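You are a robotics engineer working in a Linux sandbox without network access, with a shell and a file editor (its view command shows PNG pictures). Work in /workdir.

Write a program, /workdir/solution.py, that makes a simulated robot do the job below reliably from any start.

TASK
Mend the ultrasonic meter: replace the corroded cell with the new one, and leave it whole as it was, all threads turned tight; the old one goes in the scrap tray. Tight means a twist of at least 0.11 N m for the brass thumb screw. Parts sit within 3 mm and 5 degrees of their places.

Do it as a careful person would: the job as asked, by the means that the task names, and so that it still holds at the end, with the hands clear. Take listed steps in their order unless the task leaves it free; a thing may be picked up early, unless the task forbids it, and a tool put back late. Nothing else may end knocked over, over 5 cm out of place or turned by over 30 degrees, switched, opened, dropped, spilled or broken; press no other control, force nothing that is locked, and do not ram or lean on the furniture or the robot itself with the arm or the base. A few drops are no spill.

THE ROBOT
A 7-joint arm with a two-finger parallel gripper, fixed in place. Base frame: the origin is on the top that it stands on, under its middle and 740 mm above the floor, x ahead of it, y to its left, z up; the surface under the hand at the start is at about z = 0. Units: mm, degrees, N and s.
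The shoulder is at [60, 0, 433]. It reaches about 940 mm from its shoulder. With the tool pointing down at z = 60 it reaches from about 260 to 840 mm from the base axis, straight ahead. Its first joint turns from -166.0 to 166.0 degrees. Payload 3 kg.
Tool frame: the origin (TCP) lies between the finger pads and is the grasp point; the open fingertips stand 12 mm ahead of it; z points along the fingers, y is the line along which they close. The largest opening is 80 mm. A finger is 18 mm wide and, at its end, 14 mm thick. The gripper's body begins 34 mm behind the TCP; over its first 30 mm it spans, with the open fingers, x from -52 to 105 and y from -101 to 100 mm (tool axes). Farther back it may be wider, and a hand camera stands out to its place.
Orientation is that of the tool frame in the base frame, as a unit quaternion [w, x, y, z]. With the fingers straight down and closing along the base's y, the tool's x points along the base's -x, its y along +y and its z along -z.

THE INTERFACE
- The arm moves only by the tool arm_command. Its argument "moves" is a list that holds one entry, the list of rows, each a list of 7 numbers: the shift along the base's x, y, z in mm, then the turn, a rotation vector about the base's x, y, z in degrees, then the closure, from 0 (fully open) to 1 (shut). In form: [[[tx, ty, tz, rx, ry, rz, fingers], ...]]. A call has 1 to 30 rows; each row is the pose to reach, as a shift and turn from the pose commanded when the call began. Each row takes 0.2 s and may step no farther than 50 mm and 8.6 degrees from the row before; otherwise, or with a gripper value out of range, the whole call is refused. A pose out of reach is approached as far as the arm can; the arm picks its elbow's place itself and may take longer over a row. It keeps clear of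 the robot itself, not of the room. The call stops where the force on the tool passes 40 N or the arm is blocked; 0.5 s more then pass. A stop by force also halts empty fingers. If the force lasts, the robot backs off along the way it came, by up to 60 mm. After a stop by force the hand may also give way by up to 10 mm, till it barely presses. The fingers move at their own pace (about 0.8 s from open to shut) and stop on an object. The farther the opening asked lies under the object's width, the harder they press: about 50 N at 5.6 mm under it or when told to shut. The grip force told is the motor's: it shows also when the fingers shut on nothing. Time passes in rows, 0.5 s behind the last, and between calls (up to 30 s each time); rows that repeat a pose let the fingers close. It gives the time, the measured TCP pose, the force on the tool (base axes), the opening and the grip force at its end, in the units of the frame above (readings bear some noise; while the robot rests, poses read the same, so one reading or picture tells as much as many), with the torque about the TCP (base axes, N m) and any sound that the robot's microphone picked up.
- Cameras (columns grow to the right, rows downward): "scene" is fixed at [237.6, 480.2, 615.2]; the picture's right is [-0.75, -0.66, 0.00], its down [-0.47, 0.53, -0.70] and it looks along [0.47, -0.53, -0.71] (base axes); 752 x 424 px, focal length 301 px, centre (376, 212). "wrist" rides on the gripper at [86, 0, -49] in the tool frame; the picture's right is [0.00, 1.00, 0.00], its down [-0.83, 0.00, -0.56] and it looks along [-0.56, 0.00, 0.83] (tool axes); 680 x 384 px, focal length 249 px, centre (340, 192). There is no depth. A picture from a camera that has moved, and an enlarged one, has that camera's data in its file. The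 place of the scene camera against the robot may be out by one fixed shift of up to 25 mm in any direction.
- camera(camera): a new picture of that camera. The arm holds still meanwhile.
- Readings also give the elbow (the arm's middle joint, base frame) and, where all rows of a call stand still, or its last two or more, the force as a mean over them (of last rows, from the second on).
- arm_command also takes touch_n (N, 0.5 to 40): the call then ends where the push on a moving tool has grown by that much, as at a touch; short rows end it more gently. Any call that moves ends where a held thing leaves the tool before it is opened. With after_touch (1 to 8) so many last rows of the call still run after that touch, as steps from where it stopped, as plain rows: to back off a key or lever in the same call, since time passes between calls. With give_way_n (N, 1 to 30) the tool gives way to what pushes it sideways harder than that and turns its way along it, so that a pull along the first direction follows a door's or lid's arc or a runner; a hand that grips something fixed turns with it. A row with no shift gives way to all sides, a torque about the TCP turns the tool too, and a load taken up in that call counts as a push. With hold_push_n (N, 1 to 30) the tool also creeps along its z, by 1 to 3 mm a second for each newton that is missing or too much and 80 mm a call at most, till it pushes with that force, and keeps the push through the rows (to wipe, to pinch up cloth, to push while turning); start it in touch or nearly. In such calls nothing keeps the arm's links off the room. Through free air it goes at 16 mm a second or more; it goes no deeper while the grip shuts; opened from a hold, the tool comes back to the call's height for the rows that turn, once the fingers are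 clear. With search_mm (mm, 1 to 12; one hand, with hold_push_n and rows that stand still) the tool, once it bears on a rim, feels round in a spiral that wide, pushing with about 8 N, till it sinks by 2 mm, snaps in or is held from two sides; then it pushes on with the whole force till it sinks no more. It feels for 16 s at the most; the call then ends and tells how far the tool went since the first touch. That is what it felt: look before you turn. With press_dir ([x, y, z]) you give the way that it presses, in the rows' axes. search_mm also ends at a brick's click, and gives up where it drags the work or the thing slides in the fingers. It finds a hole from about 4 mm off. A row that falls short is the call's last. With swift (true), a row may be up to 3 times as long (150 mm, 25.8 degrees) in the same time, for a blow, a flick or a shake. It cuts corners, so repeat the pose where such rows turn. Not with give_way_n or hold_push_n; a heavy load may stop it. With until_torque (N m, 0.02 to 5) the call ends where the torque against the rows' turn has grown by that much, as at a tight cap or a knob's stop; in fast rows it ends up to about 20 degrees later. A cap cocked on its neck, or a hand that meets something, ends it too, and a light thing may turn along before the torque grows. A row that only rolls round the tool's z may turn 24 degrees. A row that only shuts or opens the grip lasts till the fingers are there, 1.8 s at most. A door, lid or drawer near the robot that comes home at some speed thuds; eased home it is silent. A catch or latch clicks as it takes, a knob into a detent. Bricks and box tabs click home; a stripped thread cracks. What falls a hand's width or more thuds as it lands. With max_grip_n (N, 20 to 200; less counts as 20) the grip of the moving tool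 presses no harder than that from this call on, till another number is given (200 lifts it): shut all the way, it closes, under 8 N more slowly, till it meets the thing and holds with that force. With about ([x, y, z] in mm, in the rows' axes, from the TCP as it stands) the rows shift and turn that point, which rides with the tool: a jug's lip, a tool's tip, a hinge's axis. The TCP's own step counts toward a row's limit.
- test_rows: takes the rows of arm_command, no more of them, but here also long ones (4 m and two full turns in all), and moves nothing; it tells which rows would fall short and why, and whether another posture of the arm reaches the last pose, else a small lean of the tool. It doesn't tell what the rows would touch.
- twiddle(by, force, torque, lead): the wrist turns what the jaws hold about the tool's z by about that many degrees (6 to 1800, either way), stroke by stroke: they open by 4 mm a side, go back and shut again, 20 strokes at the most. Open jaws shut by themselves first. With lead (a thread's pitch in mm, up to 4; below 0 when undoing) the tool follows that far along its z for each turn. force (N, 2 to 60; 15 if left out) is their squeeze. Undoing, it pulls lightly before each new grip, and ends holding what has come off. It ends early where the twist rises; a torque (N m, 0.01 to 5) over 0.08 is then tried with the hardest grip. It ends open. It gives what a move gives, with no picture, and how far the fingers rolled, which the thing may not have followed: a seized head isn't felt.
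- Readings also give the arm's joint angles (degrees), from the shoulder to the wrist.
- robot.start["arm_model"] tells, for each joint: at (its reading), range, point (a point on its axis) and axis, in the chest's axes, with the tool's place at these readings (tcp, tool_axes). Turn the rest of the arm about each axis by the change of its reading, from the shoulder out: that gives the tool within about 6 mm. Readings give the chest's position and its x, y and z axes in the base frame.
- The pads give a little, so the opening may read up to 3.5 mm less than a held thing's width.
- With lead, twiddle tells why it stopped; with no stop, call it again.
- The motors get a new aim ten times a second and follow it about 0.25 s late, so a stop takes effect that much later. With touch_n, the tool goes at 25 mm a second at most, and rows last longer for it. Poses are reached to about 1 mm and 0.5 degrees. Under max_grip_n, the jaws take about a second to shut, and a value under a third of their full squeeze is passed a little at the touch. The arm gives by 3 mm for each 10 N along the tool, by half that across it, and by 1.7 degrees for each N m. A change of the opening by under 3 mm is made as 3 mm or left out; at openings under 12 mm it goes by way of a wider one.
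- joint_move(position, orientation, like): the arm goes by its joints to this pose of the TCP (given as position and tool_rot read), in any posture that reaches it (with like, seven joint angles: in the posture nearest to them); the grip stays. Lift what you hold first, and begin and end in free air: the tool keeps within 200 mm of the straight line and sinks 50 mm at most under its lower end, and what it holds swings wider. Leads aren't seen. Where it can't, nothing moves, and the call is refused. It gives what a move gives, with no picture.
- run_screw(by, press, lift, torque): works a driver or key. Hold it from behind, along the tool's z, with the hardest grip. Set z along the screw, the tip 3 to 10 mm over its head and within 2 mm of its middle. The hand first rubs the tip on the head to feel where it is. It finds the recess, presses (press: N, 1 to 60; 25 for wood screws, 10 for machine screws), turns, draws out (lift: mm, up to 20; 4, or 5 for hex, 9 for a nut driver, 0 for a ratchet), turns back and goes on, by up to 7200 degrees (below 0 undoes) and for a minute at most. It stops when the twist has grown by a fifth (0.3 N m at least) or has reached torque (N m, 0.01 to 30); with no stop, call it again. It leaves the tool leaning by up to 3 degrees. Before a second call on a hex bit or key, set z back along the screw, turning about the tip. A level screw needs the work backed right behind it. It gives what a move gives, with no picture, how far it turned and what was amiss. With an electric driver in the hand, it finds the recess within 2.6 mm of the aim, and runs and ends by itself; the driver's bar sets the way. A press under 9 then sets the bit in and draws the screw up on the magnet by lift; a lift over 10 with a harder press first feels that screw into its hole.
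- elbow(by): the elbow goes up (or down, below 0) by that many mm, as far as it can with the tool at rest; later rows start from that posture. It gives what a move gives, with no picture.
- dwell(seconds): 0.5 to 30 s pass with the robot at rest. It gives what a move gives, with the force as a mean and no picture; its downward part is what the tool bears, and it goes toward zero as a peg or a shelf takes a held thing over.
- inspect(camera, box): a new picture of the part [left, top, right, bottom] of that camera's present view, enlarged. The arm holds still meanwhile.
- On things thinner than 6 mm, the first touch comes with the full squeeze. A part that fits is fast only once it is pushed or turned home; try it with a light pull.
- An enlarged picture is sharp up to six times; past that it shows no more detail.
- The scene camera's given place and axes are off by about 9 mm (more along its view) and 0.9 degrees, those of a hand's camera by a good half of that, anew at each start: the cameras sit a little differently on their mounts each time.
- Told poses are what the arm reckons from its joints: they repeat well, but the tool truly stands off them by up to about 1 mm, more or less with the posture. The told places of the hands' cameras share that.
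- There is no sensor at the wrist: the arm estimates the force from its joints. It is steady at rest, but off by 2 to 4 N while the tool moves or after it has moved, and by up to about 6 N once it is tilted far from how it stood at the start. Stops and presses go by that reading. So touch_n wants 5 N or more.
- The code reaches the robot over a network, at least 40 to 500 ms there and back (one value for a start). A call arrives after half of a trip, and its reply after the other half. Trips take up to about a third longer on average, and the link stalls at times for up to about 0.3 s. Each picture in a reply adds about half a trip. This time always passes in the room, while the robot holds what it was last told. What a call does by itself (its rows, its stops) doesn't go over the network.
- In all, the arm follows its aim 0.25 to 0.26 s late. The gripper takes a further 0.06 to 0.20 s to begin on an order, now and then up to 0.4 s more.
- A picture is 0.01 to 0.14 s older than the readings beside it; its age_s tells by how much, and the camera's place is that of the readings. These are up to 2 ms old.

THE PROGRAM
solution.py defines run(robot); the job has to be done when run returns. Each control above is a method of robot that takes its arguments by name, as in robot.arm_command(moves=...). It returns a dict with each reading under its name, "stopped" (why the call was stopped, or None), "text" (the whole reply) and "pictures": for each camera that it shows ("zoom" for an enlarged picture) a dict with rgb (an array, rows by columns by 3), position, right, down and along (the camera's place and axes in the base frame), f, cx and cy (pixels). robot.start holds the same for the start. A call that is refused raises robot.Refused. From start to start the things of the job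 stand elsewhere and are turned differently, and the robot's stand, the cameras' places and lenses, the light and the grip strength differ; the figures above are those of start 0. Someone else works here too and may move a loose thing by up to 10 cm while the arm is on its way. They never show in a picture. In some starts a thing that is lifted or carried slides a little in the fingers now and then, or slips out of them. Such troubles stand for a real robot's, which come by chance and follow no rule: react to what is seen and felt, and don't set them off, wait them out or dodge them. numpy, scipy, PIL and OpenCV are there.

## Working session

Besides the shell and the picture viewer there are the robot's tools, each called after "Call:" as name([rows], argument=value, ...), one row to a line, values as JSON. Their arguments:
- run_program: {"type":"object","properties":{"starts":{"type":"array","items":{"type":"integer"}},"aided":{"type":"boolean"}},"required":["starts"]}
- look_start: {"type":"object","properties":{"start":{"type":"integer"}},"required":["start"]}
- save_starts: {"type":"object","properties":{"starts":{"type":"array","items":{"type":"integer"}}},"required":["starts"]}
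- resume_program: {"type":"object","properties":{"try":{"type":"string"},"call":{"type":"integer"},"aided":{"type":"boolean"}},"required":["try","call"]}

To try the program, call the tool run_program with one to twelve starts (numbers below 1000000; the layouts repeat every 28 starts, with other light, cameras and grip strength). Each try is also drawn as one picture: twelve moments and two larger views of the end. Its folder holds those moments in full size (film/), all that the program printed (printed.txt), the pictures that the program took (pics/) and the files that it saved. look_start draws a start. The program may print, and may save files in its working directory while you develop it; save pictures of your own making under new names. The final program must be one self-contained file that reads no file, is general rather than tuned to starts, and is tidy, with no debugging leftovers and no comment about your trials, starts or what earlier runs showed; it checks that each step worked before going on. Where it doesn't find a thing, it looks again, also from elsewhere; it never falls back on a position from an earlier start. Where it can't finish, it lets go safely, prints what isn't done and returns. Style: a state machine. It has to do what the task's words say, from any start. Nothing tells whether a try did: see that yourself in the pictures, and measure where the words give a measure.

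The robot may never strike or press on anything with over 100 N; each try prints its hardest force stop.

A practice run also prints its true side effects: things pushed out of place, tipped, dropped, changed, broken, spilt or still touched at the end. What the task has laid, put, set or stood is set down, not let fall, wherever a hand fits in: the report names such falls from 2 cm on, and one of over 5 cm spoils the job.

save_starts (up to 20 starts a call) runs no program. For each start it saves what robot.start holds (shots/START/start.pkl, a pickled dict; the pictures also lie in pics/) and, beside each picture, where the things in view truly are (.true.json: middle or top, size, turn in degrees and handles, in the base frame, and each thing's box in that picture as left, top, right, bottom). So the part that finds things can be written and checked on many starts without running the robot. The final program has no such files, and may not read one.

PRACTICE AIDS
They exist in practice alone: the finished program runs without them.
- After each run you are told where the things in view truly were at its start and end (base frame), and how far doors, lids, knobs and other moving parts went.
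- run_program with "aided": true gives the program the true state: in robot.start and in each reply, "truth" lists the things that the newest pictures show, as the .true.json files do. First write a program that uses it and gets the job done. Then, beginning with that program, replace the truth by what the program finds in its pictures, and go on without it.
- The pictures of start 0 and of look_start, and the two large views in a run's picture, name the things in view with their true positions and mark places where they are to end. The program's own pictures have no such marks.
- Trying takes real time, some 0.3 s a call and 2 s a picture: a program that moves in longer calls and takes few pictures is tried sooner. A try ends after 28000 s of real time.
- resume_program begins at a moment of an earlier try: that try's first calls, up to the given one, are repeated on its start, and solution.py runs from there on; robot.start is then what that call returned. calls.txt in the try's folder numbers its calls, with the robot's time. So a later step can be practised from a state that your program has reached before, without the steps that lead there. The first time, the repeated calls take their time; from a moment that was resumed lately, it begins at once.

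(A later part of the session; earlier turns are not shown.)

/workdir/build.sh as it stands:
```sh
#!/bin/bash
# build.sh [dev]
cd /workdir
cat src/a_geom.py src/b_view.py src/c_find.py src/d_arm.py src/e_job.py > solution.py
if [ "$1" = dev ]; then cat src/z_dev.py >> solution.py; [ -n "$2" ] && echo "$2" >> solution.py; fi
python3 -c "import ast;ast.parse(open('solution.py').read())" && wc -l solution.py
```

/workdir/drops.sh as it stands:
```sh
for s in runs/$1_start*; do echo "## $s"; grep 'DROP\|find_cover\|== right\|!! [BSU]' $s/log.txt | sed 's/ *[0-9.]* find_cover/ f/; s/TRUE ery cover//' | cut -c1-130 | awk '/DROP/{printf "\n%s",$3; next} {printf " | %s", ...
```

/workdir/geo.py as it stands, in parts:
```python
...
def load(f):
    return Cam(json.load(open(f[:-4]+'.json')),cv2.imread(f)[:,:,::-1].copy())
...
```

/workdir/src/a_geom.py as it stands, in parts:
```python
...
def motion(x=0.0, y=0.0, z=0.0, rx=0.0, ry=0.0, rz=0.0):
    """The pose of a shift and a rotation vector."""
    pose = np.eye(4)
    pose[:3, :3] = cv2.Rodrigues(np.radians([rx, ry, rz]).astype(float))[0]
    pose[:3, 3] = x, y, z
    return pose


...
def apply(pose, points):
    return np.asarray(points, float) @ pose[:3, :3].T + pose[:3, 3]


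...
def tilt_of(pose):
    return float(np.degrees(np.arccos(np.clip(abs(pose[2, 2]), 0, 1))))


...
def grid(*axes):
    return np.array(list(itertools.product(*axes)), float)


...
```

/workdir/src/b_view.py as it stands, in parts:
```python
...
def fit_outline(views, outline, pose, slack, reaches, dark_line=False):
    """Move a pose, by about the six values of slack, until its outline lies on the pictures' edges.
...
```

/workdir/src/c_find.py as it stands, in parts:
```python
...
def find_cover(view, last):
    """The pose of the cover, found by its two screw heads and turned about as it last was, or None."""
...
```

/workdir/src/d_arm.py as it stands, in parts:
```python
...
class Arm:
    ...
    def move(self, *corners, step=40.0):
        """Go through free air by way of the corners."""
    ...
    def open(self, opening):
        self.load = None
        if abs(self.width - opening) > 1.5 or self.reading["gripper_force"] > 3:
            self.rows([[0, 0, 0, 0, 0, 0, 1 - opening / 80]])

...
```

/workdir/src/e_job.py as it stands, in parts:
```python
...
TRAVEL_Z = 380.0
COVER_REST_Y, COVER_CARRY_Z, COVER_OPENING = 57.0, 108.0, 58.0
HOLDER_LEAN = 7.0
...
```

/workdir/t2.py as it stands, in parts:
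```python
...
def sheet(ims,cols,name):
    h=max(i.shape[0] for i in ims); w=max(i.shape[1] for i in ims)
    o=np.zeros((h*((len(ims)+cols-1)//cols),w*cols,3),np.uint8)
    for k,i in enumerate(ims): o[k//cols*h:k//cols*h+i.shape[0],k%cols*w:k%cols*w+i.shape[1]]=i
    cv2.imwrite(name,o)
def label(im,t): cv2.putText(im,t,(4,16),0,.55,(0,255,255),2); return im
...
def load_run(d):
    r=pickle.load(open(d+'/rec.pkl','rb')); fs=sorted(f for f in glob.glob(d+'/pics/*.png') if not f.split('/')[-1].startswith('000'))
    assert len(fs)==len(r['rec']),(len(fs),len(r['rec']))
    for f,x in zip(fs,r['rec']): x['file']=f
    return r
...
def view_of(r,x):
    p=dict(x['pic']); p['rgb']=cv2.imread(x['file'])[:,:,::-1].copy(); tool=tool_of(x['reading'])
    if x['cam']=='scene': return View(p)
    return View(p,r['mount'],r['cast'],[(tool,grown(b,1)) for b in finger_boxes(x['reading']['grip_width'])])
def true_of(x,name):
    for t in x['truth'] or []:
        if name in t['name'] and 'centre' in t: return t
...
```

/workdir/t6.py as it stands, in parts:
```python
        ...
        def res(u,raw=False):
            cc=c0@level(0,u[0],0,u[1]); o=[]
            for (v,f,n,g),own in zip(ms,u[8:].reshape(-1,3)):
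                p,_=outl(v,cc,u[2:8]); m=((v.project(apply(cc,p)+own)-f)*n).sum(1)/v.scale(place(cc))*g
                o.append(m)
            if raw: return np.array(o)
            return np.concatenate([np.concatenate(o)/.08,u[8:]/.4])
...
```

Call:
run_program(starts=[532,541,544,545], aided=true)

```text
start 532: the program ran to its end; ended at 567 s after 274 calls; force stops 0; side effects: none; picture: runs/056_start532/film.png
truly, at the start (base frame, mm): white battery cover middle [540.0, 192.0, 92.0], turned 180.0 degrees; new cell middle [378.0, 320.0, 9.0], turned -49.0 degrees; brass thumb screw middle [584.0, 192.0, 97.0], turned -180.0 degrees; brass thumb screw middle [496.0, 192.0, 97.0], turned -180.0 degrees; scrap tray top [770.0, 70.0, 4.0], turned 0.0 degrees; leaflet middle [461.0, -140.0, 133.0], turned 178.0 degrees; scrap tray middle [770.0, 70.0, 15.0], turned 180.0 degrees
truly, at the end (base frame, mm): white battery cover middle [511.0, -26.0, 23.0], turned 178.0 degrees; new cell middle [378.0, 320.0, 9.0], turned -49.0 degrees; brass thumb screw middle [547.0, 115.0, 14.0], turned -142.0 degrees; brass thumb screw middle [523.0, 68.0, 9.0], turned -149.0 degrees; corroded cell middle [540.0, 192.0, 91.0], turned 180.0 degrees; scrap tray top [770.0, 70.0, 4.0], turned 0.0 degrees; scrap tray middle [770.0, 70.0, 15.0], turned 180.0 degrees; leaflet middle [461.0, -140.0, 133.0], turned 178.0 degrees
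Stopped: the cover was not found. Not done: the old cell is not in the scrap tray; the new cell is not in the meter; the cover is not on the meter; the thumb screws are not tight.
L S u u fC pC [drop] !Dropped(cover) BACK fC pC [drop] !Dropped(cover) BACK fC pC [drop] !Dropped(cover) BACK fC right_cover BACK fC u u fC !Dropped(cover) BACK fC u u fC pC [drop] !Dropped(cover) BACK fC !Unfinished(the cover was not found)

start 541: the program ran to its end; ended at 435 s after 226 calls; force stops 0; side effects: none; picture: runs/056_start541/film.png
truly, at the start (base frame, mm): white battery cover middle [490.0, 292.0, 92.0], turned 180.0 degrees; new cell middle [310.0, 410.0, 9.0], turned -10.0 degrees; brass thumb screw middle [534.0, 292.0, 97.0], turned -180.0 degrees; brass thumb screw middle [446.0, 292.0, 97.0], turned -180.0 degrees; scrap tray top [720.0, 170.0, 4.0], turned 0.0 degrees
truly, at the end (base frame, mm): white battery cover middle [490.0, 234.0, 98.0], turned 180.0 degrees; new cell middle [310.0, 410.0, 9.0], turned -10.0 degrees; brass thumb screw middle [534.0, 234.0, 108.0], turned 21.0 degrees; brass thumb screw middle [446.0, 234.0, 108.0], turned 22.0 degrees; corroded cell middle [490.0, 292.0, 91.0], turned 180.0 degrees; scrap tray top [720.0, 170.0, 4.0], turned 0.0 degrees; leaflet middle [448.0, -46.0, 133.0], turned -177.0 degrees; scrap tray middle [720.0, 170.0, 15.0], turned 180.0 degrees
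Stopped: test over. Not done: the old cell is not in the scrap tray; the new cell is not in the meter; the cover is not on the meter; the thumb screws are not tight.
L S u u fC pC [drop] !Dropped(cover) BACK fC pC [drop] !Dropped(cover) BACK fC pC [drop] !Dropped(cover) BACK fC pC [drop] !Dropped(cover) BACK fC pC [drop] !Dropped(cover) BACK fC pC [drop] !Dropped(cover) BACK fC pC slid9 [drop] !Dropped(cover) BACK fC pC [drop] !Dropped(cover) BACK fC pC pull !Unfinished(test over)

start 544: the program ran to its end; ended at 587 s after 310 calls; force stops 0; side effects: none; picture: runs/056_start544/film.png
truly, at the start (base frame, mm): white battery cover middle [588.0, -104.0, 92.0], turned 135.0 degrees; new cell middle [507.0, 23.0, 11.0], turned 6.0 degrees; brass thumb screw middle [619.0, -136.0, 97.0], turned 135.0 degrees; brass thumb screw middle [557.0, -73.0, 97.0], turned 135.0 degrees; scrap tray top [665.0, -353.0, 4.0], turned -45.0 degrees; leaflet middle [441.0, -408.0, 133.0], turned 128.0 degrees; scrap tray middle [665.0, -353.0, 15.0], turned 135.0 degrees
truly, at the end (base frame, mm): white battery cover middle [548.0, -145.0, 98.0], turned 135.0 degrees; new cell middle [507.0, 23.0, 11.0], turned 6.0 degrees; brass thumb screw middle [579.0, -175.0, 108.0], turned 64.0 degrees; brass thumb screw middle [517.0, -113.0, 108.0], turned 71.0 degrees; corroded cell middle [588.0, -104.0, 91.0], turned 135.0 degrees; scrap tray top [665.0, -353.0, 4.0], turned -45.0 degrees; leaflet middle [441.0, -408.0, 133.0], turned 128.0 degrees; scrap tray middle [665.0, -353.0, 15.0], turned 135.0 degrees
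Stopped: test over. Not done: the old cell is not in the scrap tray; the new cell is not in the meter; the cover is not on the meter; the thumb screws are not tight.
L S u u fC pC [drop] !Dropped(cover) BACK fC pC unseen unseen [drop] !Dropped(cover) BACK fC pC [drop] !Dropped(cover) BACK fC right_cover BACK fC u u fC pC [drop] !Dropped(cover) BACK fC pC [drop] !Dropped(cover) BACK fC pC [drop] !Dropped(cover) BACK fC pC [drop] !Dropped(cover) BACK fC pC [drop] !Dropped(cover) BACK fC right_cover BACK fC u u fC pC pull !Unfinished(test over)

start 545: the program ran to its end; ended at 371 s after 226 calls; force stops 0; side effects: none; picture: runs/056_start545/film.png
truly, at the start (base frame, mm): white battery cover middle [458.0, 305.0, 92.0], turned -135.0 degrees; new cell middle [284.0, 197.0, 9.0], turned 94.0 degrees; brass thumb screw middle [489.0, 336.0, 97.0], turned -135.0 degrees; brass thumb screw middle [427.0, 274.0, 97.0], turned -135.0 degrees; scrap tray top [707.0, 382.0, 4.0], turned 45.0 degrees; leaflet middle [581.0, 24.0, 133.0], turned -127.0 degrees
truly, at the end (base frame, mm): white battery cover middle [499.0, 265.0, 98.0], turned -135.0 degrees; new cell middle [284.0, 197.0, 9.0], turned 94.0 degrees; brass thumb screw middle [530.0, 297.0, 108.0], turned 63.0 degrees; brass thumb screw middle [468.0, 234.0, 108.0], turned 66.0 degrees; corroded cell middle [458.0, 305.0, 91.0], turned -135.0 degrees; scrap tray top [707.0, 382.0, 4.0], turned 45.0 degrees; leaflet middle [581.0, 24.0, 133.0], turned -127.0 degrees; scrap tray middle [707.0, 382.0, 15.0], turned -135.0 degrees
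Stopped: test over. Not done: the old cell is not in the scrap tray; the new cell is not in the meter; the cover is not on the meter; the thumb screws are not tight.
L S u u fC pC [drop] !Dropped(cover) BACK fC pC [drop] !Dropped(cover) BACK fC pC [drop] !Dropped(cover) BACK fC pC [drop] !Dropped(cover) BACK fC pC [drop] !Dropped(cover) BACK fC pC [drop] !Dropped(cover) BACK fC pC [drop] !Dropped(cover) BACK fC pC [drop] !Dropped(cover) BACK fC pC pull !Unfinished(test over)
```

```bash
cd /workdir && bash drops.sh 056 | cut -c1-160
```

```text
## runs/056_start532

26.1 | f r-17.4 [540.0, 161.0, 105.0] y-179.0 t19
19.6 | f r-16.9 [540.0, 180.0, 104.0] y180.0 t18
21.4 | f r-89.2 [539.0, 152.0, 107.0] y179.0 t90 | 270.9 == right_cover (call 126) | f r0.7 [540.0, 193.0, 92.0] y-180.0 t0 | f r-0.8 [541.0, 192.0, 92.0] y180.
21.8 | f None [511.0, -26.0, 23.0] y178.0 t90 | f None [511.0, -26.0, 23.0] y178.0 t90 | f None [511.0, -26.0, 23.0] y178.0 t90 | f None [511.0, -26.0, 23.0] y1

## runs/056_start541

20.9 | f r-23.8 [489.0, 269.0, 106.0] y-180.0 t24
22.8 | f r-16.8 [490.0, 259.0, 104.0] y179.0 t18
19.6 | f r-21.4 [489.0, 276.0, 105.0] y-180.0 t21
23.2 | f r-16.6 [490.0, 256.0, 104.0] y180.0 t17
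21.9 | f r-19.2 [489.0, 261.0, 105.0] y179.0 t19
20.9 | f r-23.5 [490.0, 269.0, 106.0] y180.0 t24
24.7 | f r-16.5 [489.0, 256.0, 104.0] y179.0 t17
18.7 | f r-23.4 [490.0, 269.0, 106.0] y175.0 t24 | !! Unfinished ('test over',) at ['_end:1805']

## runs/056_start544

26.9 | f r7.6 [565.0, -127.0, 104.0] y134.0 t18
21.8 | f r-22.1 [580.0, -132.0, 106.0] y139.0 t23
20.7 | f r-89.8 [561.0, -131.0, 107.0] y135.0 t90 | 279.9 == right_cover (call 126) | f r-0.0 [588.0, -105.0, 92.0] y135.0 t0
19.4 | f r-25.9 [581.0, -111.0, 101.0] y135.0 t27
21.0 | f r-22.4 [570.0, -122.0, 106.0] y136.0 t23
25.6 | f r-19.2 [566.0, -127.0, 105.0] y139.0 t19
20.3 | f r-23.2 [571.0, -121.0, 106.0] y138.0 t24
21.3 | f r-89.5 [560.0, -133.0, 107.0] y135.0 t90 | 464.9 == right_cover (call 242) | f r-0.0 [588.0, -105.0, 92.0] y136.0 t0 | !! Unfinished ('test over',) at 

## runs/056_start545

22.4 | f r-17.1 [483.0, 281.0, 104.0] y-135.0 t17
23.8 | f r-17.2 [484.0, 281.0, 104.0] y-138.0 t17
25.9 | f r-20.0 [479.0, 285.0, 105.0] y-135.0 t20
19.8 | f r-18.1 [467.0, 296.0, 104.0] y-135.0 t18
23.2 | f r-23.0 [475.0, 289.0, 106.0] y-135.0 t23
25.7 | f r-17.3 [481.0, 283.0, 104.0] y-135.0 t18
23.9 | f r-17.6 [483.0, 281.0, 104.0] y-141.0 t18
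24.3 | f r-17.1 [481.0, 282.0, 104.0] y-134.0 t18 | !! Unfinished ('test over',) at ['_end:1805']
```

```bash
cd /workdir && sed -i 's/COVER_REST_Y, COVER_CARRY_Z, COVER_OPENING = 57.0, 108.0, 58.0/COVER_REST_Y, COVER_CARRY_Z, COVER_OPENING = 57.0, 105.0, 58.0/' src/e_job.py; grep -B6 -A4 'fit_cover None' runs/056_start544/log.txt | cut -c1-200 | head -20; python3 - <<'E'
from t2 import *
r=load_run('runs/056_start544')
xs=[x for x in r['rec'] if 90<=x['n']<=112]
sheet([cv2.resize(label(cv2.imread(x['file']),'#%d %s'%(x['n'],x['state'])),None,fx=.75,fy=.75,interpolation=cv2.INTER_AREA) for x in xs[:6]],3,'pics/t.png')
E
```

```text
       !! Dropped ('cover',) at ['park_cover:1458', 'set_cover_down:1443', '_tip:1802']
 219.6 == back_off (call 90)
 221.4 == fetch_cover (call 91)
 224.2 find_cover (557.2 -130.6 98.7 y135.2 p0.7 r7.6)   TRUE ery cover [565.0, -127.0, 104.0] y134.0 t18
 228.8 fit_cover (553.2 -121.0 92.2 y134.0 p1.9 r7.4) guess (557.2 -130.6 98.7 y135.2 p0.7 r7.6)   TRUE ery cover [565.0, -127.0, 104.0] y134.0 t18
 239.5 == park_cover (call 101)
 239.5 fit_cover None guess (553.3 -121.1 104.7 y134.1 p1.8 r7.3)   TRUE ery cover [565.0, -128.0, 115.0] y134.0 t13
 244.7 fit_cover None guess (573.0 -121.0 104.4 y134.9 p0.2 r0.1)   TRUE ery cover [583.0, -129.0, 115.0] y135.0 t20
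     DROP (-0.4 21.8 104.4 y-0.1 p0.2 r0.1)
       !! Dropped ('cover',) at ['park_cover:1458', 'set_cover_down:1443', '_tip:1802']
 248.6 == back_off (call 106)
 250.4 == fetch_cover (call 107)
```

View /workdir/pics/t.png

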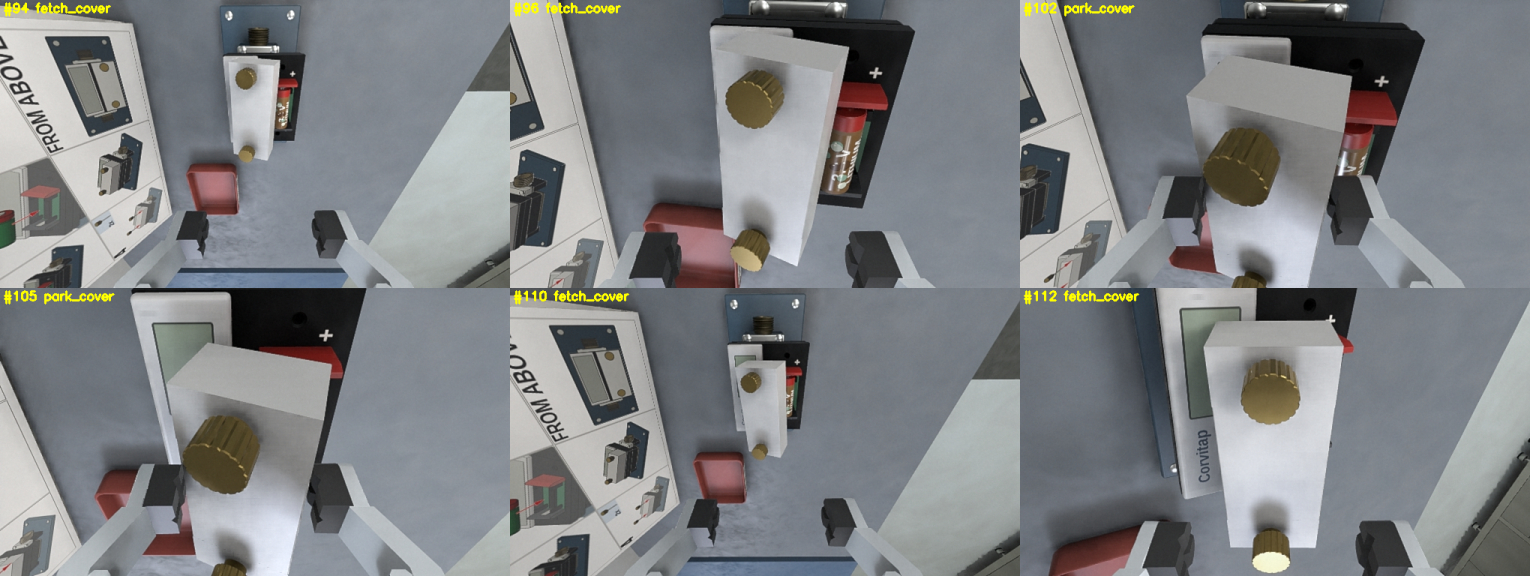

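```bash
cd /workdir && cat > t22.py <<'E'
from t2 import *
import os
cases=[]
if not os.path.exists('t22.pkl'):
  for d in sorted(sum((glob.glob('runs/%s_start*'%a) for a in ('049','050','051','052','054','055','056')),[])):
    log=open(d+'/log.txt').read(); r=load_run(d)
    for a,b in zip(r['rec'],r['rec'][1:]):
        if not(a['state']==b['state']=='fetch_cover' and a['kind']=='camera' and b['kind']=='inspect'): continue
        t=true_of(b,'cover')
        if t is None or t['tilt']>40 or t['centre'][2]<80: continue
        if t['tilt']<3 and len(cases)%3: 
            cases.append(None); continue
        g=find_cover(view_of(r,a),r['meter'])
        if g is not None: cases.append((d,b['n'],g,t))
  cases=[c for c in cases if c]; pickle.dump(cases,open('t22.pkl','wb'))
cases=pickle.load(open('t22.pkl','rb')); print(len(cases))
def near(view,guess,starts,slack,reaches,least):
    best=(None,least)
    for s in starts:
        best=max(best,fit_outline([view],cover_outline,guess@motion(*s),slack,reaches),key=lambda f:f[1])
        if best[1]>.9: break
    return best
S=(5,4,4,4,5,4); R=(5,2.5,1,.6)
old=sorted([(x,0,z,0,p,0) for x,z,p in grid((0,-7,7),(0,-6,6),(0,-9,9))],key=lambda s:np.abs(s).sum())
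rolls=[(0,39*np.sin(np.radians(r)),z,r,0,0) for z in (0,-7,7) for r in (0,-12,12,-24,24)]
def judge(c,t):
    if c is None: return 'none'
    e=np.linalg.norm(apply(c,(0,0,14))-t['centre']); return 'ok' if e<2.5 and abs(tilt_of(c)-t['tilt'])<4 else 'BAD e%.0f t%.0f'%(e,tilt_of(c))
import collections; res=collections.Counter(); runs={}
for d,n,g,t in cases:
    if d not in runs: runs={d:load_run(d)}
    r=runs[d]; v=view_of(r,next(x for x in r['rec'] if x['n']==n))
    a=near(v,g,old,S,R,.55); b=a if a[1]>.9 else near(v,g,rolls,S,R,.55); c=max(a,b,key=lambda f:f[1])
    js=[judge(f[0],t) for f in (a,b,c)]
    for k,j in zip('abc',js): res[k,j[:3]]+=1
    if js!=['ok']*3: print(d[5:],n,'t',t['tilt'],'far',judge(g,t),js,'%.2f %.2f'%(a[1],b[1]))
print(sorted(res.items()))
E
time python3 t22.py
```

```text
108
049_start536 224 t 27 far BAD e27 t17 ['BAD e15 t22', 'none', 'BAD e15 t22'] 0.67 0.55
055_start532 312 t 16 far ok ['ok', 'BAD e3 t18', 'ok'] 0.81 0.62
055_start532 328 t 20 far BAD e11 t3 ['BAD e9 t17', 'BAD e9 t17', 'BAD e9 t17'] 0.66 0.66
056_start544 96 t 18 far BAD e11 t8 ['BAD e13 t8', 'BAD e3 t11', 'BAD e13 t8'] 0.67 0.61
[(('a', 'BAD'), 3), (('a', 'ok'), 105), (('b', 'BAD'), 3), (('b', 'non'), 1), (('b', 'ok'), 104), (('c', 'BAD'), 3), (('c', 'ok'), 105)]
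real	5m2.063s
user	5m1.576s
sys	0m0.424s
```

```bash
cd /workdir && cp -r src bak/src_1230 && ./build.sh dev
```

```text
1792 solution.py
```

Call:
run_program(starts=[546,547,548,549,550,551,552,553,554,555,556,557], aided=true)

```text
start 546: the program ran to its end; ended at 576 s after 231 calls; force stops 0; side effects: none; picture: runs/057_start546/film.png
truly, at the start (base frame, mm): white battery cover middle [158.0, 490.0, 92.0], turned -90.0 degrees; new cell middle [64.0, 401.0, 9.0], turned 21.0 degrees; brass thumb screw middle [158.0, 534.0, 97.0], turned -90.0 degrees; brass thumb screw middle [158.0, 446.0, 97.0], turned -90.0 degrees; scrap tray top [280.0, 720.0, 4.0], turned 90.0 degrees; leaflet middle [493.0, 520.0, 133.0], turned -96.0 degrees
truly, at the end (base frame, mm): white battery cover middle [158.0, 490.0, 92.0], turned -89.0 degrees; brass thumb screw middle [158.0, 534.0, 97.0], turned 63.0 degrees; brass thumb screw middle [158.0, 446.0, 97.0], turned 60.0 degrees; corroded cell middle [279.0, 718.0, 13.0], turned -90.0 degrees; scrap tray top [280.0, 720.0, 4.0], turned 90.0 degrees; scrap tray middle [280.0, 720.0, 15.0], turned -90.0 degrees; leaflet middle [493.0, 520.0, 133.0], turned -96.0 degrees
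L S u u fC pC pull bin ct fc ins cc fC sC s s t t W

start 547: the program ran to its end; ended at 514 s after 230 calls; force stops 0; side effects: none; picture: runs/057_start547/film.png
truly, at the start (base frame, mm): white battery cover middle [211.0, 482.0, 92.0], turned -135.0 degrees; new cell middle [44.0, 313.0, 13.0], turned 43.0 degrees; brass thumb screw middle [242.0, 513.0, 97.0], turned -135.0 degrees; brass thumb screw middle [180.0, 451.0, 97.0], turned -135.0 degrees; scrap tray top [460.0, 559.0, 4.0], turned 45.0 degrees
truly, at the end (base frame, mm): white battery cover middle [210.0, 482.0, 92.0], turned -135.0 degrees; brass thumb screw middle [242.0, 513.0, 97.0], turned 17.0 degrees; brass thumb screw middle [180.0, 451.0, 97.0], turned 16.0 degrees; corroded cell middle [460.0, 560.0, 13.0], turned -135.0 degrees; scrap tray top [460.0, 559.0, 4.0], turned 45.0 degrees; scrap tray middle [460.0, 559.0, 15.0], turned -135.0 degrees; leaflet middle [411.0, 208.0, 133.0], turned -136.0 degrees
L S u u fC pC pull bin ct fc ins cc fC sC s s t t W

start 548: the program ran to its end; ended at 522 s after 230 calls; force stops 0; side effects: none; picture: runs/057_start548/film.png
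truly, at the start (base frame, mm): white battery cover middle [490.0, 342.0, 92.0], turned 180.0 degrees; new cell middle [360.0, 445.0, 9.0], turned 6.0 degrees; brass thumb screw middle [534.0, 342.0, 97.0], turned -180.0 degrees; brass thumb screw middle [446.0, 342.0, 97.0], turned -180.0 degrees; scrap tray top [720.0, 220.0, 4.0], turned 0.0 degrees; scrap tray middle [720.0, 220.0, 15.0], turned 180.0 degrees; leaflet middle [614.0, -19.0, 133.0], turned -179.0 degrees
truly, at the end (base frame, mm): white battery cover middle [490.0, 342.0, 92.0], turned -180.0 degrees; brass thumb screw middle [534.0, 342.0, 97.0], turned -26.0 degrees; brass thumb screw middle [446.0, 342.0, 97.0], turned -25.0 degrees; corroded cell middle [720.0, 215.0, 13.0], turned -180.0 degrees; scrap tray top [720.0, 220.0, 4.0], turned 0.0 degrees; scrap tray middle [720.0, 220.0, 15.0], turned -180.0 degrees; leaflet middle [614.0, -19.0, 133.0], turned -179.0 degrees
L S u u fC pC pull bin ct fc ins cc fC sC s s t t W

start 549: the program ran to its end; ended at 579 s after 229 calls; force stops 0; side effects: none; picture: runs/057_start549/film.png
truly, at the start (base frame, mm): white battery cover middle [320.0, 402.0, 92.0], turned 45.0 degrees; new cell middle [386.0, 543.0, 9.0], turned 104.0 degrees; brass thumb screw middle [288.0, 371.0, 97.0], turned 45.0 degrees; brass thumb screw middle [351.0, 433.0, 97.0], turned 45.0 degrees; scrap tray top [371.0, 316.0, 4.0], turned 54.0 degrees; leaflet middle [121.0, 619.0, 133.0], turned 42.0 degrees; scrap tray middle [371.0, 316.0, 15.0], turned -126.0 degrees
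truly, at the end (base frame, mm): white battery cover middle [320.0, 402.0, 92.0], turned 45.0 degrees; brass thumb screw middle [288.0, 371.0, 97.0], turned -161.0 degrees; brass thumb screw middle [351.0, 433.0, 97.0], turned -163.0 degrees; corroded cell middle [374.0, 316.0, 13.0], turned 98.0 degrees; scrap tray top [371.0, 316.0, 4.0], turned 54.0 degrees; scrap tray middle [371.0, 316.0, 15.0], turned -126.0 degrees; leaflet middle [121.0, 619.0, 133.0], turned 42.0 degrees
L S u u fC pC pull bin ct fc ins cc fC sC s s t t W

start 550: the program ran to its end; ended at 596 s after 228 calls; force stops 0; side effects: none; picture: runs/057_start550/film.png
truly, at the start (base frame, mm): white battery cover middle [208.0, 440.0, 92.0], turned -90.0 degrees; new cell middle [340.0, 328.0, 9.0], turned -165.0 degrees; brass thumb screw middle [208.0, 484.0, 97.0], turned -90.0 degrees; brass thumb screw middle [208.0, 396.0, 97.0], turned -90.0 degrees; scrap tray top [330.0, 670.0, 4.0], turned 90.0 degrees; leaflet middle [495.0, 499.0, 133.0], turned -90.0 degrees
truly, at the end (base frame, mm): white battery cover middle [208.0, 441.0, 92.0], turned -90.0 degrees; brass thumb screw middle [208.0, 484.0, 97.0], turned 63.0 degrees; brass thumb screw middle [208.0, 396.0, 97.0], turned 62.0 degrees; corroded cell middle [329.0, 669.0, 13.0], turned -45.0 degrees; scrap tray top [330.0, 670.0, 4.0], turned 90.0 degrees; leaflet middle [495.0, 499.0, 133.0], turned -90.0 degrees; scrap tray middle [330.0, 670.0, 15.0], turned -90.0 degrees
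L S u u fC pC pull bin ct fc ins cc fC sC s s t t W

start 551: the program ran to its end; ended at 578 s after 229 calls; force stops 0; side effects: none; picture: runs/057_start551/film.png
truly, at the start (base frame, mm): white battery cover middle [540.0, 342.0, 92.0], turned 180.0 degrees; new cell middle [467.0, 517.0, 9.0], turned -103.0 degrees; brass thumb screw middle [584.0, 342.0, 97.0], turned -180.0 degrees; brass thumb screw middle [496.0, 342.0, 97.0], turned -180.0 degrees; scrap tray top [770.0, 220.0, 4.0], turned 0.0 degrees; leaflet middle [433.0, 50.0, 133.0], turned 166.0 degrees
truly, at the end (base frame, mm): white battery cover middle [540.0, 342.0, 92.0], turned 180.0 degrees; brass thumb screw middle [584.0, 342.0, 97.0], turned -24.0 degrees; brass thumb screw middle [496.0, 342.0, 97.0], turned -28.0 degrees; corroded cell middle [768.0, 225.0, 13.0], turned -180.0 degrees; scrap tray top [770.0, 220.0, 4.0], turned 0.0 degrees; leaflet middle [433.0, 50.0, 133.0], turned 166.0 degrees; scrap tray middle [770.0, 220.0, 15.0], turned 180.0 degrees
L S u u fC pC pull bin ct fc ins cc fC sC s s t t W

start 552: the program ran to its end; ended at 543 s after 230 calls; force stops 0; side effects: none; picture: runs/057_start552/film.png
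truly, at the start (base frame, mm): white battery cover middle [540.0, 242.0, 92.0], turned 180.0 degrees; new cell middle [408.0, 41.0, 9.0], turned -4.0 degrees; brass thumb screw middle [584.0, 242.0, 97.0], turned -180.0 degrees; brass thumb screw middle [496.0, 242.0, 97.0], turned -180.0 degrees; scrap tray top [770.0, 120.0, 4.0], turned 0.0 degrees
truly, at the end (base frame, mm): white battery cover middle [540.0, 242.0, 92.0], turned 180.0 degrees; brass thumb screw middle [584.0, 242.0, 97.0], turned -20.0 degrees; brass thumb screw middle [496.0, 242.0, 97.0], turned -27.0 degrees; corroded cell middle [769.0, 120.0, 13.0], turned -180.0 degrees; scrap tray top [770.0, 120.0, 4.0], turned 0.0 degrees; scrap tray middle [770.0, 120.0, 15.0], turned 180.0 degrees; leaflet middle [514.0, -116.0, 133.0], turned 177.0 degrees
L S u u fC pC pull bin ct fc ins cc fC sC slid7 s s t t W

start 553: the program ran to its end; ended at 566 s after 230 calls; force stops 0; side effects: none; picture: runs/057_start553/film.png
truly, at the start (base frame, mm): white battery cover middle [540.0, 242.0, 92.0], turned 180.0 degrees; new cell middle [437.0, 338.0, 9.0], turned 164.0 degrees; brass thumb screw middle [584.0, 242.0, 97.0], turned -180.0 degrees; brass thumb screw middle [496.0, 242.0, 97.0], turned -180.0 degrees; scrap tray top [770.0, 120.0, 4.0], turned 0.0 degrees
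truly, at the end (base frame, mm): white battery cover middle [540.0, 242.0, 92.0], turned 180.0 degrees; brass thumb screw middle [584.0, 242.0, 97.0], turned -27.0 degrees; brass thumb screw middle [496.0, 242.0, 97.0], turned -29.0 degrees; corroded cell middle [761.0, 113.0, 13.0], turned 136.0 degrees; scrap tray top [770.0, 120.0, 4.0], turned 0.0 degrees; leaflet middle [635.0, -67.0, 133.0], turned -176.0 degrees; scrap tray middle [770.0, 120.0, 15.0], turned 180.0 degrees
L S u u fC pC pull bin ct fc ins cc fC sC s s t t W

start 554: the program ran to its end; ended at 524 s after 231 calls; force stops 0; side effects: none; picture: runs/057_start554/film.png
truly, at the start (base frame, mm): white battery cover middle [342.0, -540.0, 92.0], turned 90.0 degrees; new cell middle [347.0, -392.0, 13.0], turned -92.0 degrees; brass thumb screw middle [342.0, -584.0, 97.0], turned 90.0 degrees; brass thumb screw middle [342.0, -496.0, 97.0], turned 90.0 degrees; scrap tray top [220.0, -770.0, 4.0], turned -90.0 degrees; leaflet middle [18.0, -486.0, 133.0], turned 90.0 degrees
truly, at the end (base frame, mm): white battery cover middle [341.0, -540.0, 92.0], turned 90.0 degrees; brass thumb screw middle [342.0, -584.0, 97.0], turned -118.0 degrees; brass thumb screw middle [342.0, -496.0, 97.0], turned -121.0 degrees; corroded cell middle [224.0, -767.0, 13.0], turned 90.0 degrees; scrap tray top [220.0, -770.0, 4.0], turned -90.0 degrees; leaflet middle [18.0, -486.0, 133.0], turned 90.0 degrees; scrap tray middle [220.0, -770.0, 15.0], turned 90.0 degrees
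L S u u fC pC pull bin ct fc ins cc fC sC s s t t W

start 555: the program ran to its end; ended at 512 s after 229 calls; force stops 0; side effects: none; picture: runs/057_start555/film.png
truly, at the start (base frame, mm): white battery cover middle [490.0, 342.0, 92.0], turned 180.0 degrees; new cell middle [290.0, 459.0, 9.0], turned -85.0 degrees; brass thumb screw middle [534.0, 342.0, 97.0], turned -180.0 degrees; brass thumb screw middle [446.0, 342.0, 97.0], turned -180.0 degrees; scrap tray top [556.0, 439.0, 4.0], turned -10.0 degrees; leaflet middle [393.0, 101.0, 133.0], turned -169.0 degrees; scrap tray middle [556.0, 439.0, 15.0], turned 170.0 degrees
truly, at the end (base frame, mm): white battery cover middle [490.0, 342.0, 92.0], turned -180.0 degrees; brass thumb screw middle [534.0, 342.0, 97.0], turned -27.0 degrees; brass thumb screw middle [446.0, 342.0, 97.0], turned -32.0 degrees; corroded cell middle [554.0, 439.0, 13.0], turned -70.0 degrees; scrap tray top [556.0, 439.0, 4.0], turned -10.0 degrees; scrap tray middle [556.0, 439.0, 15.0], turned 170.0 degrees; leaflet middle [393.0, 101.0, 133.0], turned -169.0 degrees
L S u u fC pC pull bin ct fc ins cc fC sC slid8 s s t t W

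start 556: the program ran to its end; ended at 559 s after 231 calls; force stops 0; side effects: none; picture: runs/057_start556/film.png
truly, at the start (base frame, mm): white battery cover middle [246.0, 518.0, 92.0], turned -135.0 degrees; new cell middle [317.0, 670.0, 9.0], turned 46.0 degrees; brass thumb screw middle [277.0, 549.0, 97.0], turned -135.0 degrees; brass thumb screw middle [215.0, 486.0, 97.0], turned -135.0 degrees; scrap tray top [495.0, 594.0, 4.0], turned 45.0 degrees; leaflet middle [375.0, 227.0, 133.0], turned -138.0 degrees; scrap tray middle [495.0, 594.0, 15.0], turned -135.0 degrees
truly, at the end (base frame, mm): white battery cover middle [246.0, 518.0, 92.0], turned -135.0 degrees; brass thumb screw middle [277.0, 549.0, 97.0], turned 19.0 degrees; brass thumb screw middle [215.0, 486.0, 97.0], turned 13.0 degrees; corroded cell middle [494.0, 592.0, 13.0], turned -135.0 degrees; scrap tray top [495.0, 594.0, 4.0], turned 45.0 degrees; leaflet middle [375.0, 227.0, 133.0], turned -138.0 degrees; scrap tray middle [495.0, 594.0, 15.0], turned -135.0 degrees
L S u u fC pC pull bin ct fc ins cc fC sC s s t t W

start 557: the program ran to its end; ended at 528 s after 230 calls; force stops 0; side effects: none; picture: runs/057_start557/film.png
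truly, at the start (base frame, mm): white battery cover middle [540.0, 242.0, 92.0], turned 180.0 degrees; new cell middle [400.0, 177.0, 9.0], turned 46.0 degrees; brass thumb screw middle [584.0, 242.0, 97.0], turned -180.0 degrees; brass thumb screw middle [496.0, 242.0, 97.0], turned -180.0 degrees; scrap tray top [770.0, 120.0, 4.0], turned 0.0 degrees; leaflet middle [460.0, -15.0, 133.0], turned 178.0 degrees
truly, at the end (base frame, mm): white battery cover middle [539.0, 242.0, 92.0], turned -180.0 degrees; brass thumb screw middle [584.0, 242.0, 97.0], turned -27.0 degrees; brass thumb screw middle [496.0, 242.0, 97.0], turned -25.0 degrees; corroded cell middle [769.0, 119.0, 13.0], turned -180.0 degrees; scrap tray top [770.0, 120.0, 4.0], turned 0.0 degrees; leaflet middle [460.0, -15.0, 133.0], turned 178.0 degrees; scrap tray middle [770.0, 120.0, 15.0], turned 180.0 degrees
L S u u fC pC pull bin ct fc ins cc fC sC s s t t W
```

```bash
cd /workdir && ./build.sh && awk 'length>120' solution.py | wc -l; grep -n -i "debug\|start [0-9]\|trial\|run [0-9]\|todo\|open(\"\|truth\|print(" solution.py; python3 -m pyflakes solution.py 2>&1 | head; sed -n 196,212p src/b_view.py; sed -n 1,275p src/c_find.py
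```

```text
1691 solution.py
0
1691:        print(f"Stopped: {reason}. Not done: {'; '.join(job.left_to_do()) or 'the hand is not back'}.")
python3.13: No module named pyflakes
        terms.append((view, points, directions[uncut], extent.max(0)[uncut] + 0.5, view.scale(place(pose))))

    def misses(values):
        moved = pose @ motion(*values)
        return np.concatenate([((view.project(apply(moved, points)) @ ways.T).max(0) - extent) / scale
                               for view, points, ways, extent, scale in terms])

    def cost(values):
        miss = misses(values) / 0.7
        return np.concatenate([np.sign(miss) * np.sqrt(2 * np.sqrt(1 + miss ** 2) - 2), values / slack])

    change = least_squares(cost, np.zeros(6), x_scale=slack, max_nfev=40).x
    miss = np.abs(misses(change))
    return pose @ motion(*change), float(np.percentile(miss, 70)) if len(miss) > 8 else np.inf


# ---------------------------------------------------------------- finding the meter

def meter_pattern():
    """Points on and round the shut meter, each with its brightness from 0 to 1."""
    top = DECK_Z + COVER_HEIGHT
    groups = [(grid((-24, -12, 0, 12, 24), (-15, 0, 15), [top]), 1.0),
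              (grid((-50, 50), (-17, 17), [top]), 1.0),
              (grid((-46, -30, -14), (34, 48, 62), [LCD_Z + 0.5]), 0.9),
              (grid((6, 21, 36), (42, 53), [LCD_Z + 0.5]), 0.7),
              (grid((-92, 92), (0, 16, 32, 48), [12]), 0.2),
              (grid((-75, 75), (-18, 66), [12]), 0.2),
              (grid((-45, -22, 0, 22, 45), (-24.5, 68.5), [68]), 0.0),
              (grid((-57.5, 57.5), (-12, 10, 32, 54), [68]), 0.0),
              (grid((-125, 125), (-20, 25, 70), [0]), 0.5),
              (grid((-70, 0, 70), (-55, 100), [0]), 0.5)]
    return np.vstack([points for points, _ in groups]), np.concatenate([np.full(len(p), v) for p, v in groups])


def brass_spots(view, z):
    """The middles of brass patches that could be screw heads at that height, as (pixel, point)."""
    spots = []
    for pixels in blobs(view.hue_map("brass") > 0.075, 3, close=3)[:60]:
        pixel = (pixels.min(0) + pixels.max(0)) / 2
        point = view.on_plane(pixel, z)
        if point is not None and 40 < len(pixels) / view.scale(point) ** 2 < 900:
            spots.append((pixel, point))
    return spots


def find_meter(view):
    """Rough poses of the meter as (score, pose), the likeliest first."""
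    points, shades = meter_pattern()
    head_z = DECK_Z + COVER_HEIGHT + 9
    brightness = np.log(cv2.GaussianBlur(view.grey, (0, 0), 0.8) + 12)
    brass = cv2.dilate(view.hue_map("brass"), np.ones((3, 3), np.uint8))
    solids = [METER_BODY, (*COVER_BOX[:4], DECK_Z, DECK_Z + COVER_HEIGHT - 0.5)]
    results = []
    for _, head in brass_spots(view, head_z):
        if not 250 < np.linalg.norm(head[:2] - SHOULDER) < 850:
            continue
        poses = np.array([level(head[0], head[1], 0, yaw) @ motion(x=end * SCREW_X)
                          for yaw in range(0, 360, 3) for end in (-1, 1)])
        turns, origins = poses[:, :3, :3], poses[:, None, :3, 3]
        eyes = (place(view.pose) - origins) @ turns
        world = points @ turns.transpose(0, 2, 1) + origins
        pixels = view.project(world)
        seen = view.sees(world)
        for box in solids:
            seen &= ~hidden_by(box, eyes, points)
        count = np.maximum(seen.sum(1, keepdims=True), 1)
        values = view.sample(brightness, pixels)
        a = (values - (values * seen).sum(1, keepdims=True) / count) * seen
        b = (shades - (shades * seen).sum(1, keepdims=True) / count) * seen
        match = (a * b).sum(1) / np.sqrt((a * a).sum(1) * (b * b).sum(1) + 1e-6)
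        heads = view.project(grid((-SCREW_X, SCREW_X), [0], [head_z]) @ turns.transpose(0, 2, 1) + origins)
        both = np.where(view.within(heads), np.clip(view.sample(brass, heads) / 0.1, 0, 1), 0.3).min(1)
        score = match * np.minimum(count[:, 0] / 40, 1) + 0.3 * both
        results.append((float(score.max()), poses[score.argmax()]))
    return sorted(results, key=lambda result: -result[0])


def lcd_outline(view, pose):
    x0, x1, y0, y1 = LCD
    long_sides = grid(np.linspace(x0 + 4, x1 - 4, 12), (y0, y1), [LCD_Z])
    short_sides = grid((x0, x1), np.linspace(y0 + 3.5, y1 - 3.5, 8), [LCD_Z])
    points = np.vstack([long_sides, short_sides])
    tangents = np.repeat([[1.0, 0, 0], [0, 1.0, 0]], [len(long_sides), len(short_sides)], 0)
    seen = view.sees(apply(pose, points))
    return points[seen], tangents[seen]


def match_lcd(view, meter, span, yaws):
    """Slide the meter's pose, by up to span mm and the given turns, until its LCD lies on the pale green patch."""
    x0, x1, y0, y1 = LCD
    step, rim = 0.5, 5.0
    xs, ys = np.arange(x0 - rim, x1 + rim, step), np.arange(y0 - rim, y1 + rim, step)
    inside = np.maximum.outer(np.maximum(y0 - ys, ys - y1), np.maximum(x0 - xs, xs - x1)) < 0
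    template = cv2.GaussianBlur(inside.astype(np.float32), (0, 0), 1.5)
    tint = np.clip(view.hue_map("pale green", 1.5), 0, 0.06)
    pad = int(span / step)
    wide_x, wide_y = np.meshgrid(*(v[0] + step * np.arange(-pad, len(v) + pad) for v in (xs, ys)))
    plane = np.stack([wide_x, wide_y, np.full(wide_x.shape, LCD_Z)], -1)
    middle = motion((x0 + x1) / 2, (y0 + y1) / 2)
    best = (-1.0, meter)
    for yaw in yaws:
        pose = meter @ middle @ motion(rz=yaw) @ inverse(middle)
        patch = view.sample(tint, view.project(apply(pose, plane)))
        _, score, _, (column, row) = cv2.minMaxLoc(cv2.matchTemplate(patch, template, cv2.TM_CCOEFF_NORMED))
        if score > best[0]:
            best = (score, pose @ motion((column - pad) * step, (row - pad) * step))
    return best[1]


def calibrate(sightings, meter):
    """Solve for the camera's mount error and the meter's pose from (view, fitted meter pose) pairs.

    Each view may also be off by a little of its own, as the arm's reckoning is.
    """
    traces = []
    for view, pose in sightings:
        points, tangents = lcd_outline(view, pose)
        found, normals, good = trace(view, apply(pose, points), tangents @ pose[:3, :3].T, 0.8, dark_line=True)
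        traces.append((view, points[good], found[good], normals[good]))
    arm_slack = np.tile([0.35] * 3 + [0.06] * 3, len(traces))

    def meter_at(values):
        return level(*(place(meter)[:2] + values[6:8]), values[8], yaw_of(meter) + values[9])

    def cost(values):
        mount, pose = motion(*values[:6]), meter_at(values)
        terms = [values[:6] / [5, 5, 7, 0.7, 0.7, 0.7], values[8:9] / 0.3, values[10:] / arm_slack]
        for (view, points, found, normals), own in zip(traces, values[10:].reshape(-1, 6)):
            pixels = view.project(apply(pose, points), view.told @ motion(*own) @ mount)
            miss = ((pixels - found) * normals).sum(1) / 0.5
            terms.append(np.sign(miss) * np.sqrt(2 * np.sqrt(1 + miss ** 2) - 2))
        return np.concatenate(terms)

    values = least_squares(cost, np.zeros(10 + len(arm_slack)), max_nfev=60).x
    return values[:6], meter_at(values)


# ---------------------------------------------------------------- finding the loose things

def find_leaflet(views, meter):
    """The pose of the middle of the leaflet's foot, with y toward its back, or None."""
    half = LEAFLET_WIDTH / 2
    slope = unit(np.array([0, LEAFLET_LEAN, LEAFLET_HEIGHT]))
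    foot = grid(np.linspace(-half + 8, half - 8, 28), [0], [0])
    rise = np.linspace(15, 150, 7)[:, None] * slope
    edge = np.vstack([foot, rise + (half, 0, 0), rise - (half, 0, 0)])
    inward = np.vstack([np.tile(slope * 1.3, (len(foot), 1)), np.repeat([[-1, 0, 0], [1, 0, 0]], len(rise), 0)])
    outward = -inward * (1, 1.7, 0)
    images = [np.log(cv2.GaussianBlur(view.grey, (0, 0), 0.8) + 12) for view in views]
    solids = [(meter, (*METER_BODY[:5], 125))]

    def scores(guesses):
        poses = np.array([meter @ level(x, y, 0, yaw) for x, y, yaw in guesses])
        inner, outer = ((edge + 4.5 * way) @ poses[:, :3, :3].transpose(0, 2, 1) + poses[:, None, :3, 3]
                        for way in (inward, outward))
        total, count = np.zeros(inner.shape[:2]), np.zeros(inner.shape[:2])
        for view, image in zip(views, images):
            seen = view.sees(inner, solids)
            step = view.sample(image, view.project(inner)) - view.sample(image, view.project(outer))
            total += np.clip(step / 0.25, -0.5, 1) * seen
            count += seen
        return (total / np.maximum(count, 1)).mean(1)

    def best_of(xs, ys, yaws):
        guesses = grid(xs, ys, yaws)
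        score = np.concatenate([scores(part) for part in np.array_split(guesses, len(guesses) // 1500 + 1)])
        return guesses[score.argmax()], score.max()

    (x, y, yaw), _ = best_of(range(-240, 241, 120), range(90, 380, 4), np.arange(-24, 24.1, 1.5))
    shifts = np.arange(-160, 161, 4)
    score, x, y, yaw = max((s, *guess) for guess, s in (
        best_of([x + shift], y + shift * np.tan(np.radians(yaw)) + np.arange(-6, 7, 2), yaw + np.arange(-2, 2.1, 0.5))
        for shift in shifts))
    return meter @ level(x, y, 0, yaw) if score > 0.4 else None


def leaflet_solids():
    """The leaflet's leaning face and what stands behind it, with a margin, in the leaflet's frame."""
    half, slant = LEAFLET_WIDTH / 2 + 8, np.hypot(LEAFLET_LEAN, LEAFLET_HEIGHT)
    face = motion(rx=-np.degrees(np.arctan2(LEAFLET_LEAN, LEAFLET_HEIGHT)))
    return [(face, (-half, half, -5, 20, 0, slant + 8)),
            (np.eye(4), (-half, half, LEAFLET_LEAN * 0.7, LEAFLET_DEPTH + 10, 0, LEAFLET_HEIGHT * 0.7))]


def shows_leaflet(view, pixel, leaflet):
    """Whether that pixel looks at the leaflet's face, where cells and screws are drawn."""
    if leaflet is None:
        return False
    eye, ray = apply(inverse(leaflet), place(view.pose)), view.ray(pixel) @ leaflet[:3, :3]
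    normal = np.array([0, -LEAFLET_HEIGHT, LEAFLET_LEAN])
    if ray @ normal >= 0:
        return False
    x, _, z = eye - ray * (eye @ normal) / (ray @ normal)
    return abs(x) < LEAFLET_WIDTH / 2 + 5 and 12 < z < LEAFLET_HEIGHT + 15


def tray_body():
    corners = [(sx * (TRAY_LENGTH / 2 - inset), sy * (TRAY_WIDTH / 2 - inset), z)
               for inset, z in ((14, TRAY_HEIGHT - 1), (20, 1)) for sx in (-1, 1) for sy in (-1, 1)]
    return np.vstack([ring(0, 14, 16)[:, [1, 2, 0]] + corner for corner in corners])


def find_tray(view):
    """The pose of the red tray, or None."""
    fits = []
    for pixels in blobs((view.hue_map("red") > 0.09) & view.unblocked(), 150, close=5)[:4]:
        rim = [view.on_plane(pixel, TRAY_HEIGHT * 0.7) for pixel in cv2.convexHull(pixels.astype(np.float32))[:, 0]]
        if any(point is None for point in rim):
            continue
        (x, y), sides, angle = cv2.minAreaRect(np.array([point[:2] for point in rim], np.float32))
        if min(sides) > 70 and 110 < max(sides) < 200:
            fits += [fit_hulls([(view, tray_body(), pixels)], level(x, y, 0, angle + turn), (50, 50, .01, .01, .01, 30))
                     for turn in (0, 90)]
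    pose, miss = min(fits, key=lambda fit: fit[1], default=(None, np.inf))
    return pose if miss < 6 else None


def cell_outline(view, pose):
    """The cell's two long sides, the rims of its ends and the edge of its red band, as far as they show."""
    eye = apply(inverse(pose), place(view.pose))
    toward, spread = np.arctan2(eye[2], eye[1]), np.arccos(min(CELL_RADIUS / np.hypot(*eye[1:]), 1.0))
    points, tangents = [], []
    for angle, x in itertools.product((toward - spread, toward + spread), np.linspace(-22, 21, 14)):
        points.append((x, CELL_RADIUS * np.cos(angle), CELL_RADIUS * np.sin(angle)))
        tangents.append((1.0, 0.0, 0.0))
    for x, radius, far_side in ((CELL_BACK, CELL_RIM_RADIUS, eye[0] < CELL_BACK), (CELL_BAND, CELL_RADIUS, False),
                                (CELL_FRONT, CELL_RIM_RADIUS, eye[0] > CELL_FRONT)):
        for angle in toward + np.pi * far_side + np.linspace(-1.1, 1.1, 11):
            points.append((x, radius * np.cos(angle), radius * np.sin(angle)))
            tangents.append((0.0, -np.sin(angle), np.cos(angle)))
    seen = view.sees(apply(pose, points))
    return np.array(points)[seen], np.array(tangents)[seen]


def sleeve_patches(view, name):
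    """The patches that have the hue of that cell's sleeve."""
    scale = view.f / max(view.pose[2, 3], 100.0)
    sleeve = (view.hue_map(SLEEVE_HUES[name]) > 0.06) & view.unblocked()
    return blobs(sleeve, max(100 * scale ** 2, 10), close=int(np.clip(4 * scale, 3, 25)))[:8]


def fit_sleeve(view, pixels, guess, slack):
    """Move a cell's pose until the part of its sleeve that faces the camera fills the patch."""
    eye, band = apply(inverse(guess), place(view.pose)), ring(CELL_BAND, CELL_RADIUS)
    sleeve = np.vstack([ring(CELL_BACK, CELL_RADIUS), band[band[:, 1:] @ eye[1:] > 0]])
    return fit_hulls([(view, sleeve, pixels)], guess, slack)


def pixels_on_cell(view, pose, xs):
    """Pixels on the side of a cell that faces the camera, at those places along its axis."""
    _, y, z = apply(inverse(pose), place(view.pose))
    x, angle = grid(xs, np.arctan2(z, y) + np.linspace(-0.7, 0.7, 9)).T
    return view.project(apply(pose, np.stack([x, CELL_RADIUS * np.cos(angle), CELL_RADIUS * np.sin(angle)], 1)))


def cell_likeness(view, name, pose):
    """How red the band is if that cell's colours show at a pose, else 0. The empty holder has them too, but darker."""
    band, sleeve = pixels_on_cell(view, pose, BAND_XS), pixels_on_cell(view, pose, SLEEVE_XS)
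    red = np.percentile(view.sample(view.hue_map("red"), band), 70)
    tint = np.percentile(view.sample(view.hue_map(SLEEVE_HUES[name]), sleeve), 70)
    band_light, sleeve_light = (view.sample(view.colour, pixels).max(1) for pixels in (band, sleeve))
    return red if red > 0.1 and tint > 0.05 and np.percentile(sleeve_light, 20) > 0.47 * np.median(band_light) else 0


def resting_places(view, pixel, meter):
    """Where a cell seen at that pixel may lie: on the meter's top, and on its plate or else the table."""
    def above(box, z):
        point = view.on_plane(pixel, z)
        x, y, _ = apply(inverse(meter), point)
        return [point] if box[0] < x < box[1] and box[2] < y < box[3] else []

    on_table = view.on_plane(pixel, CELL_RADIUS + 2)
    if on_table is None:
        return []
    low = above(METER_PLATE, METER_PLATE[5] + CELL_RADIUS) or [on_table]
    return above(grown(METER_BODY, 12), CELL_SEAT_Z) + low * bool(view.sees(low[0], [(meter, METER_BODY)]))


def cell_guesses(view, name, meter, leaflet):
    """Rough poses for that cell: in or on the holder, and wherever a patch has the hue and shape of its sleeve."""
    guesses = [meter @ motion(z=z, rz=turn) for z, turn in grid((CELL_SEAT_Z, CELL_ON_CLIPS_Z), (0, 180))]
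    for pixels in sleeve_patches(view, name):
        middle = (pixels.min(0) + pixels.max(0)) / 2
        for point in [] if shows_leaflet(view, middle, leaflet) else resting_places(view, middle, meter):
            if np.linalg.norm(point - place(meter)) < 520 and 120 < len(pixels) / view.scale(point) ** 2 < 1500:
                fits = [fit_sleeve(view, pixels, level(*point, yaw) @ motion(x=4), (20, 20, 0.3, .01, 0.3, 40))
                        for yaw in range(0, 360, 60)]
                guesses += [pose for pose, miss in sorted(fits, key=lambda fit: fit[1])[:4] if miss < 4]
    return guesses
```

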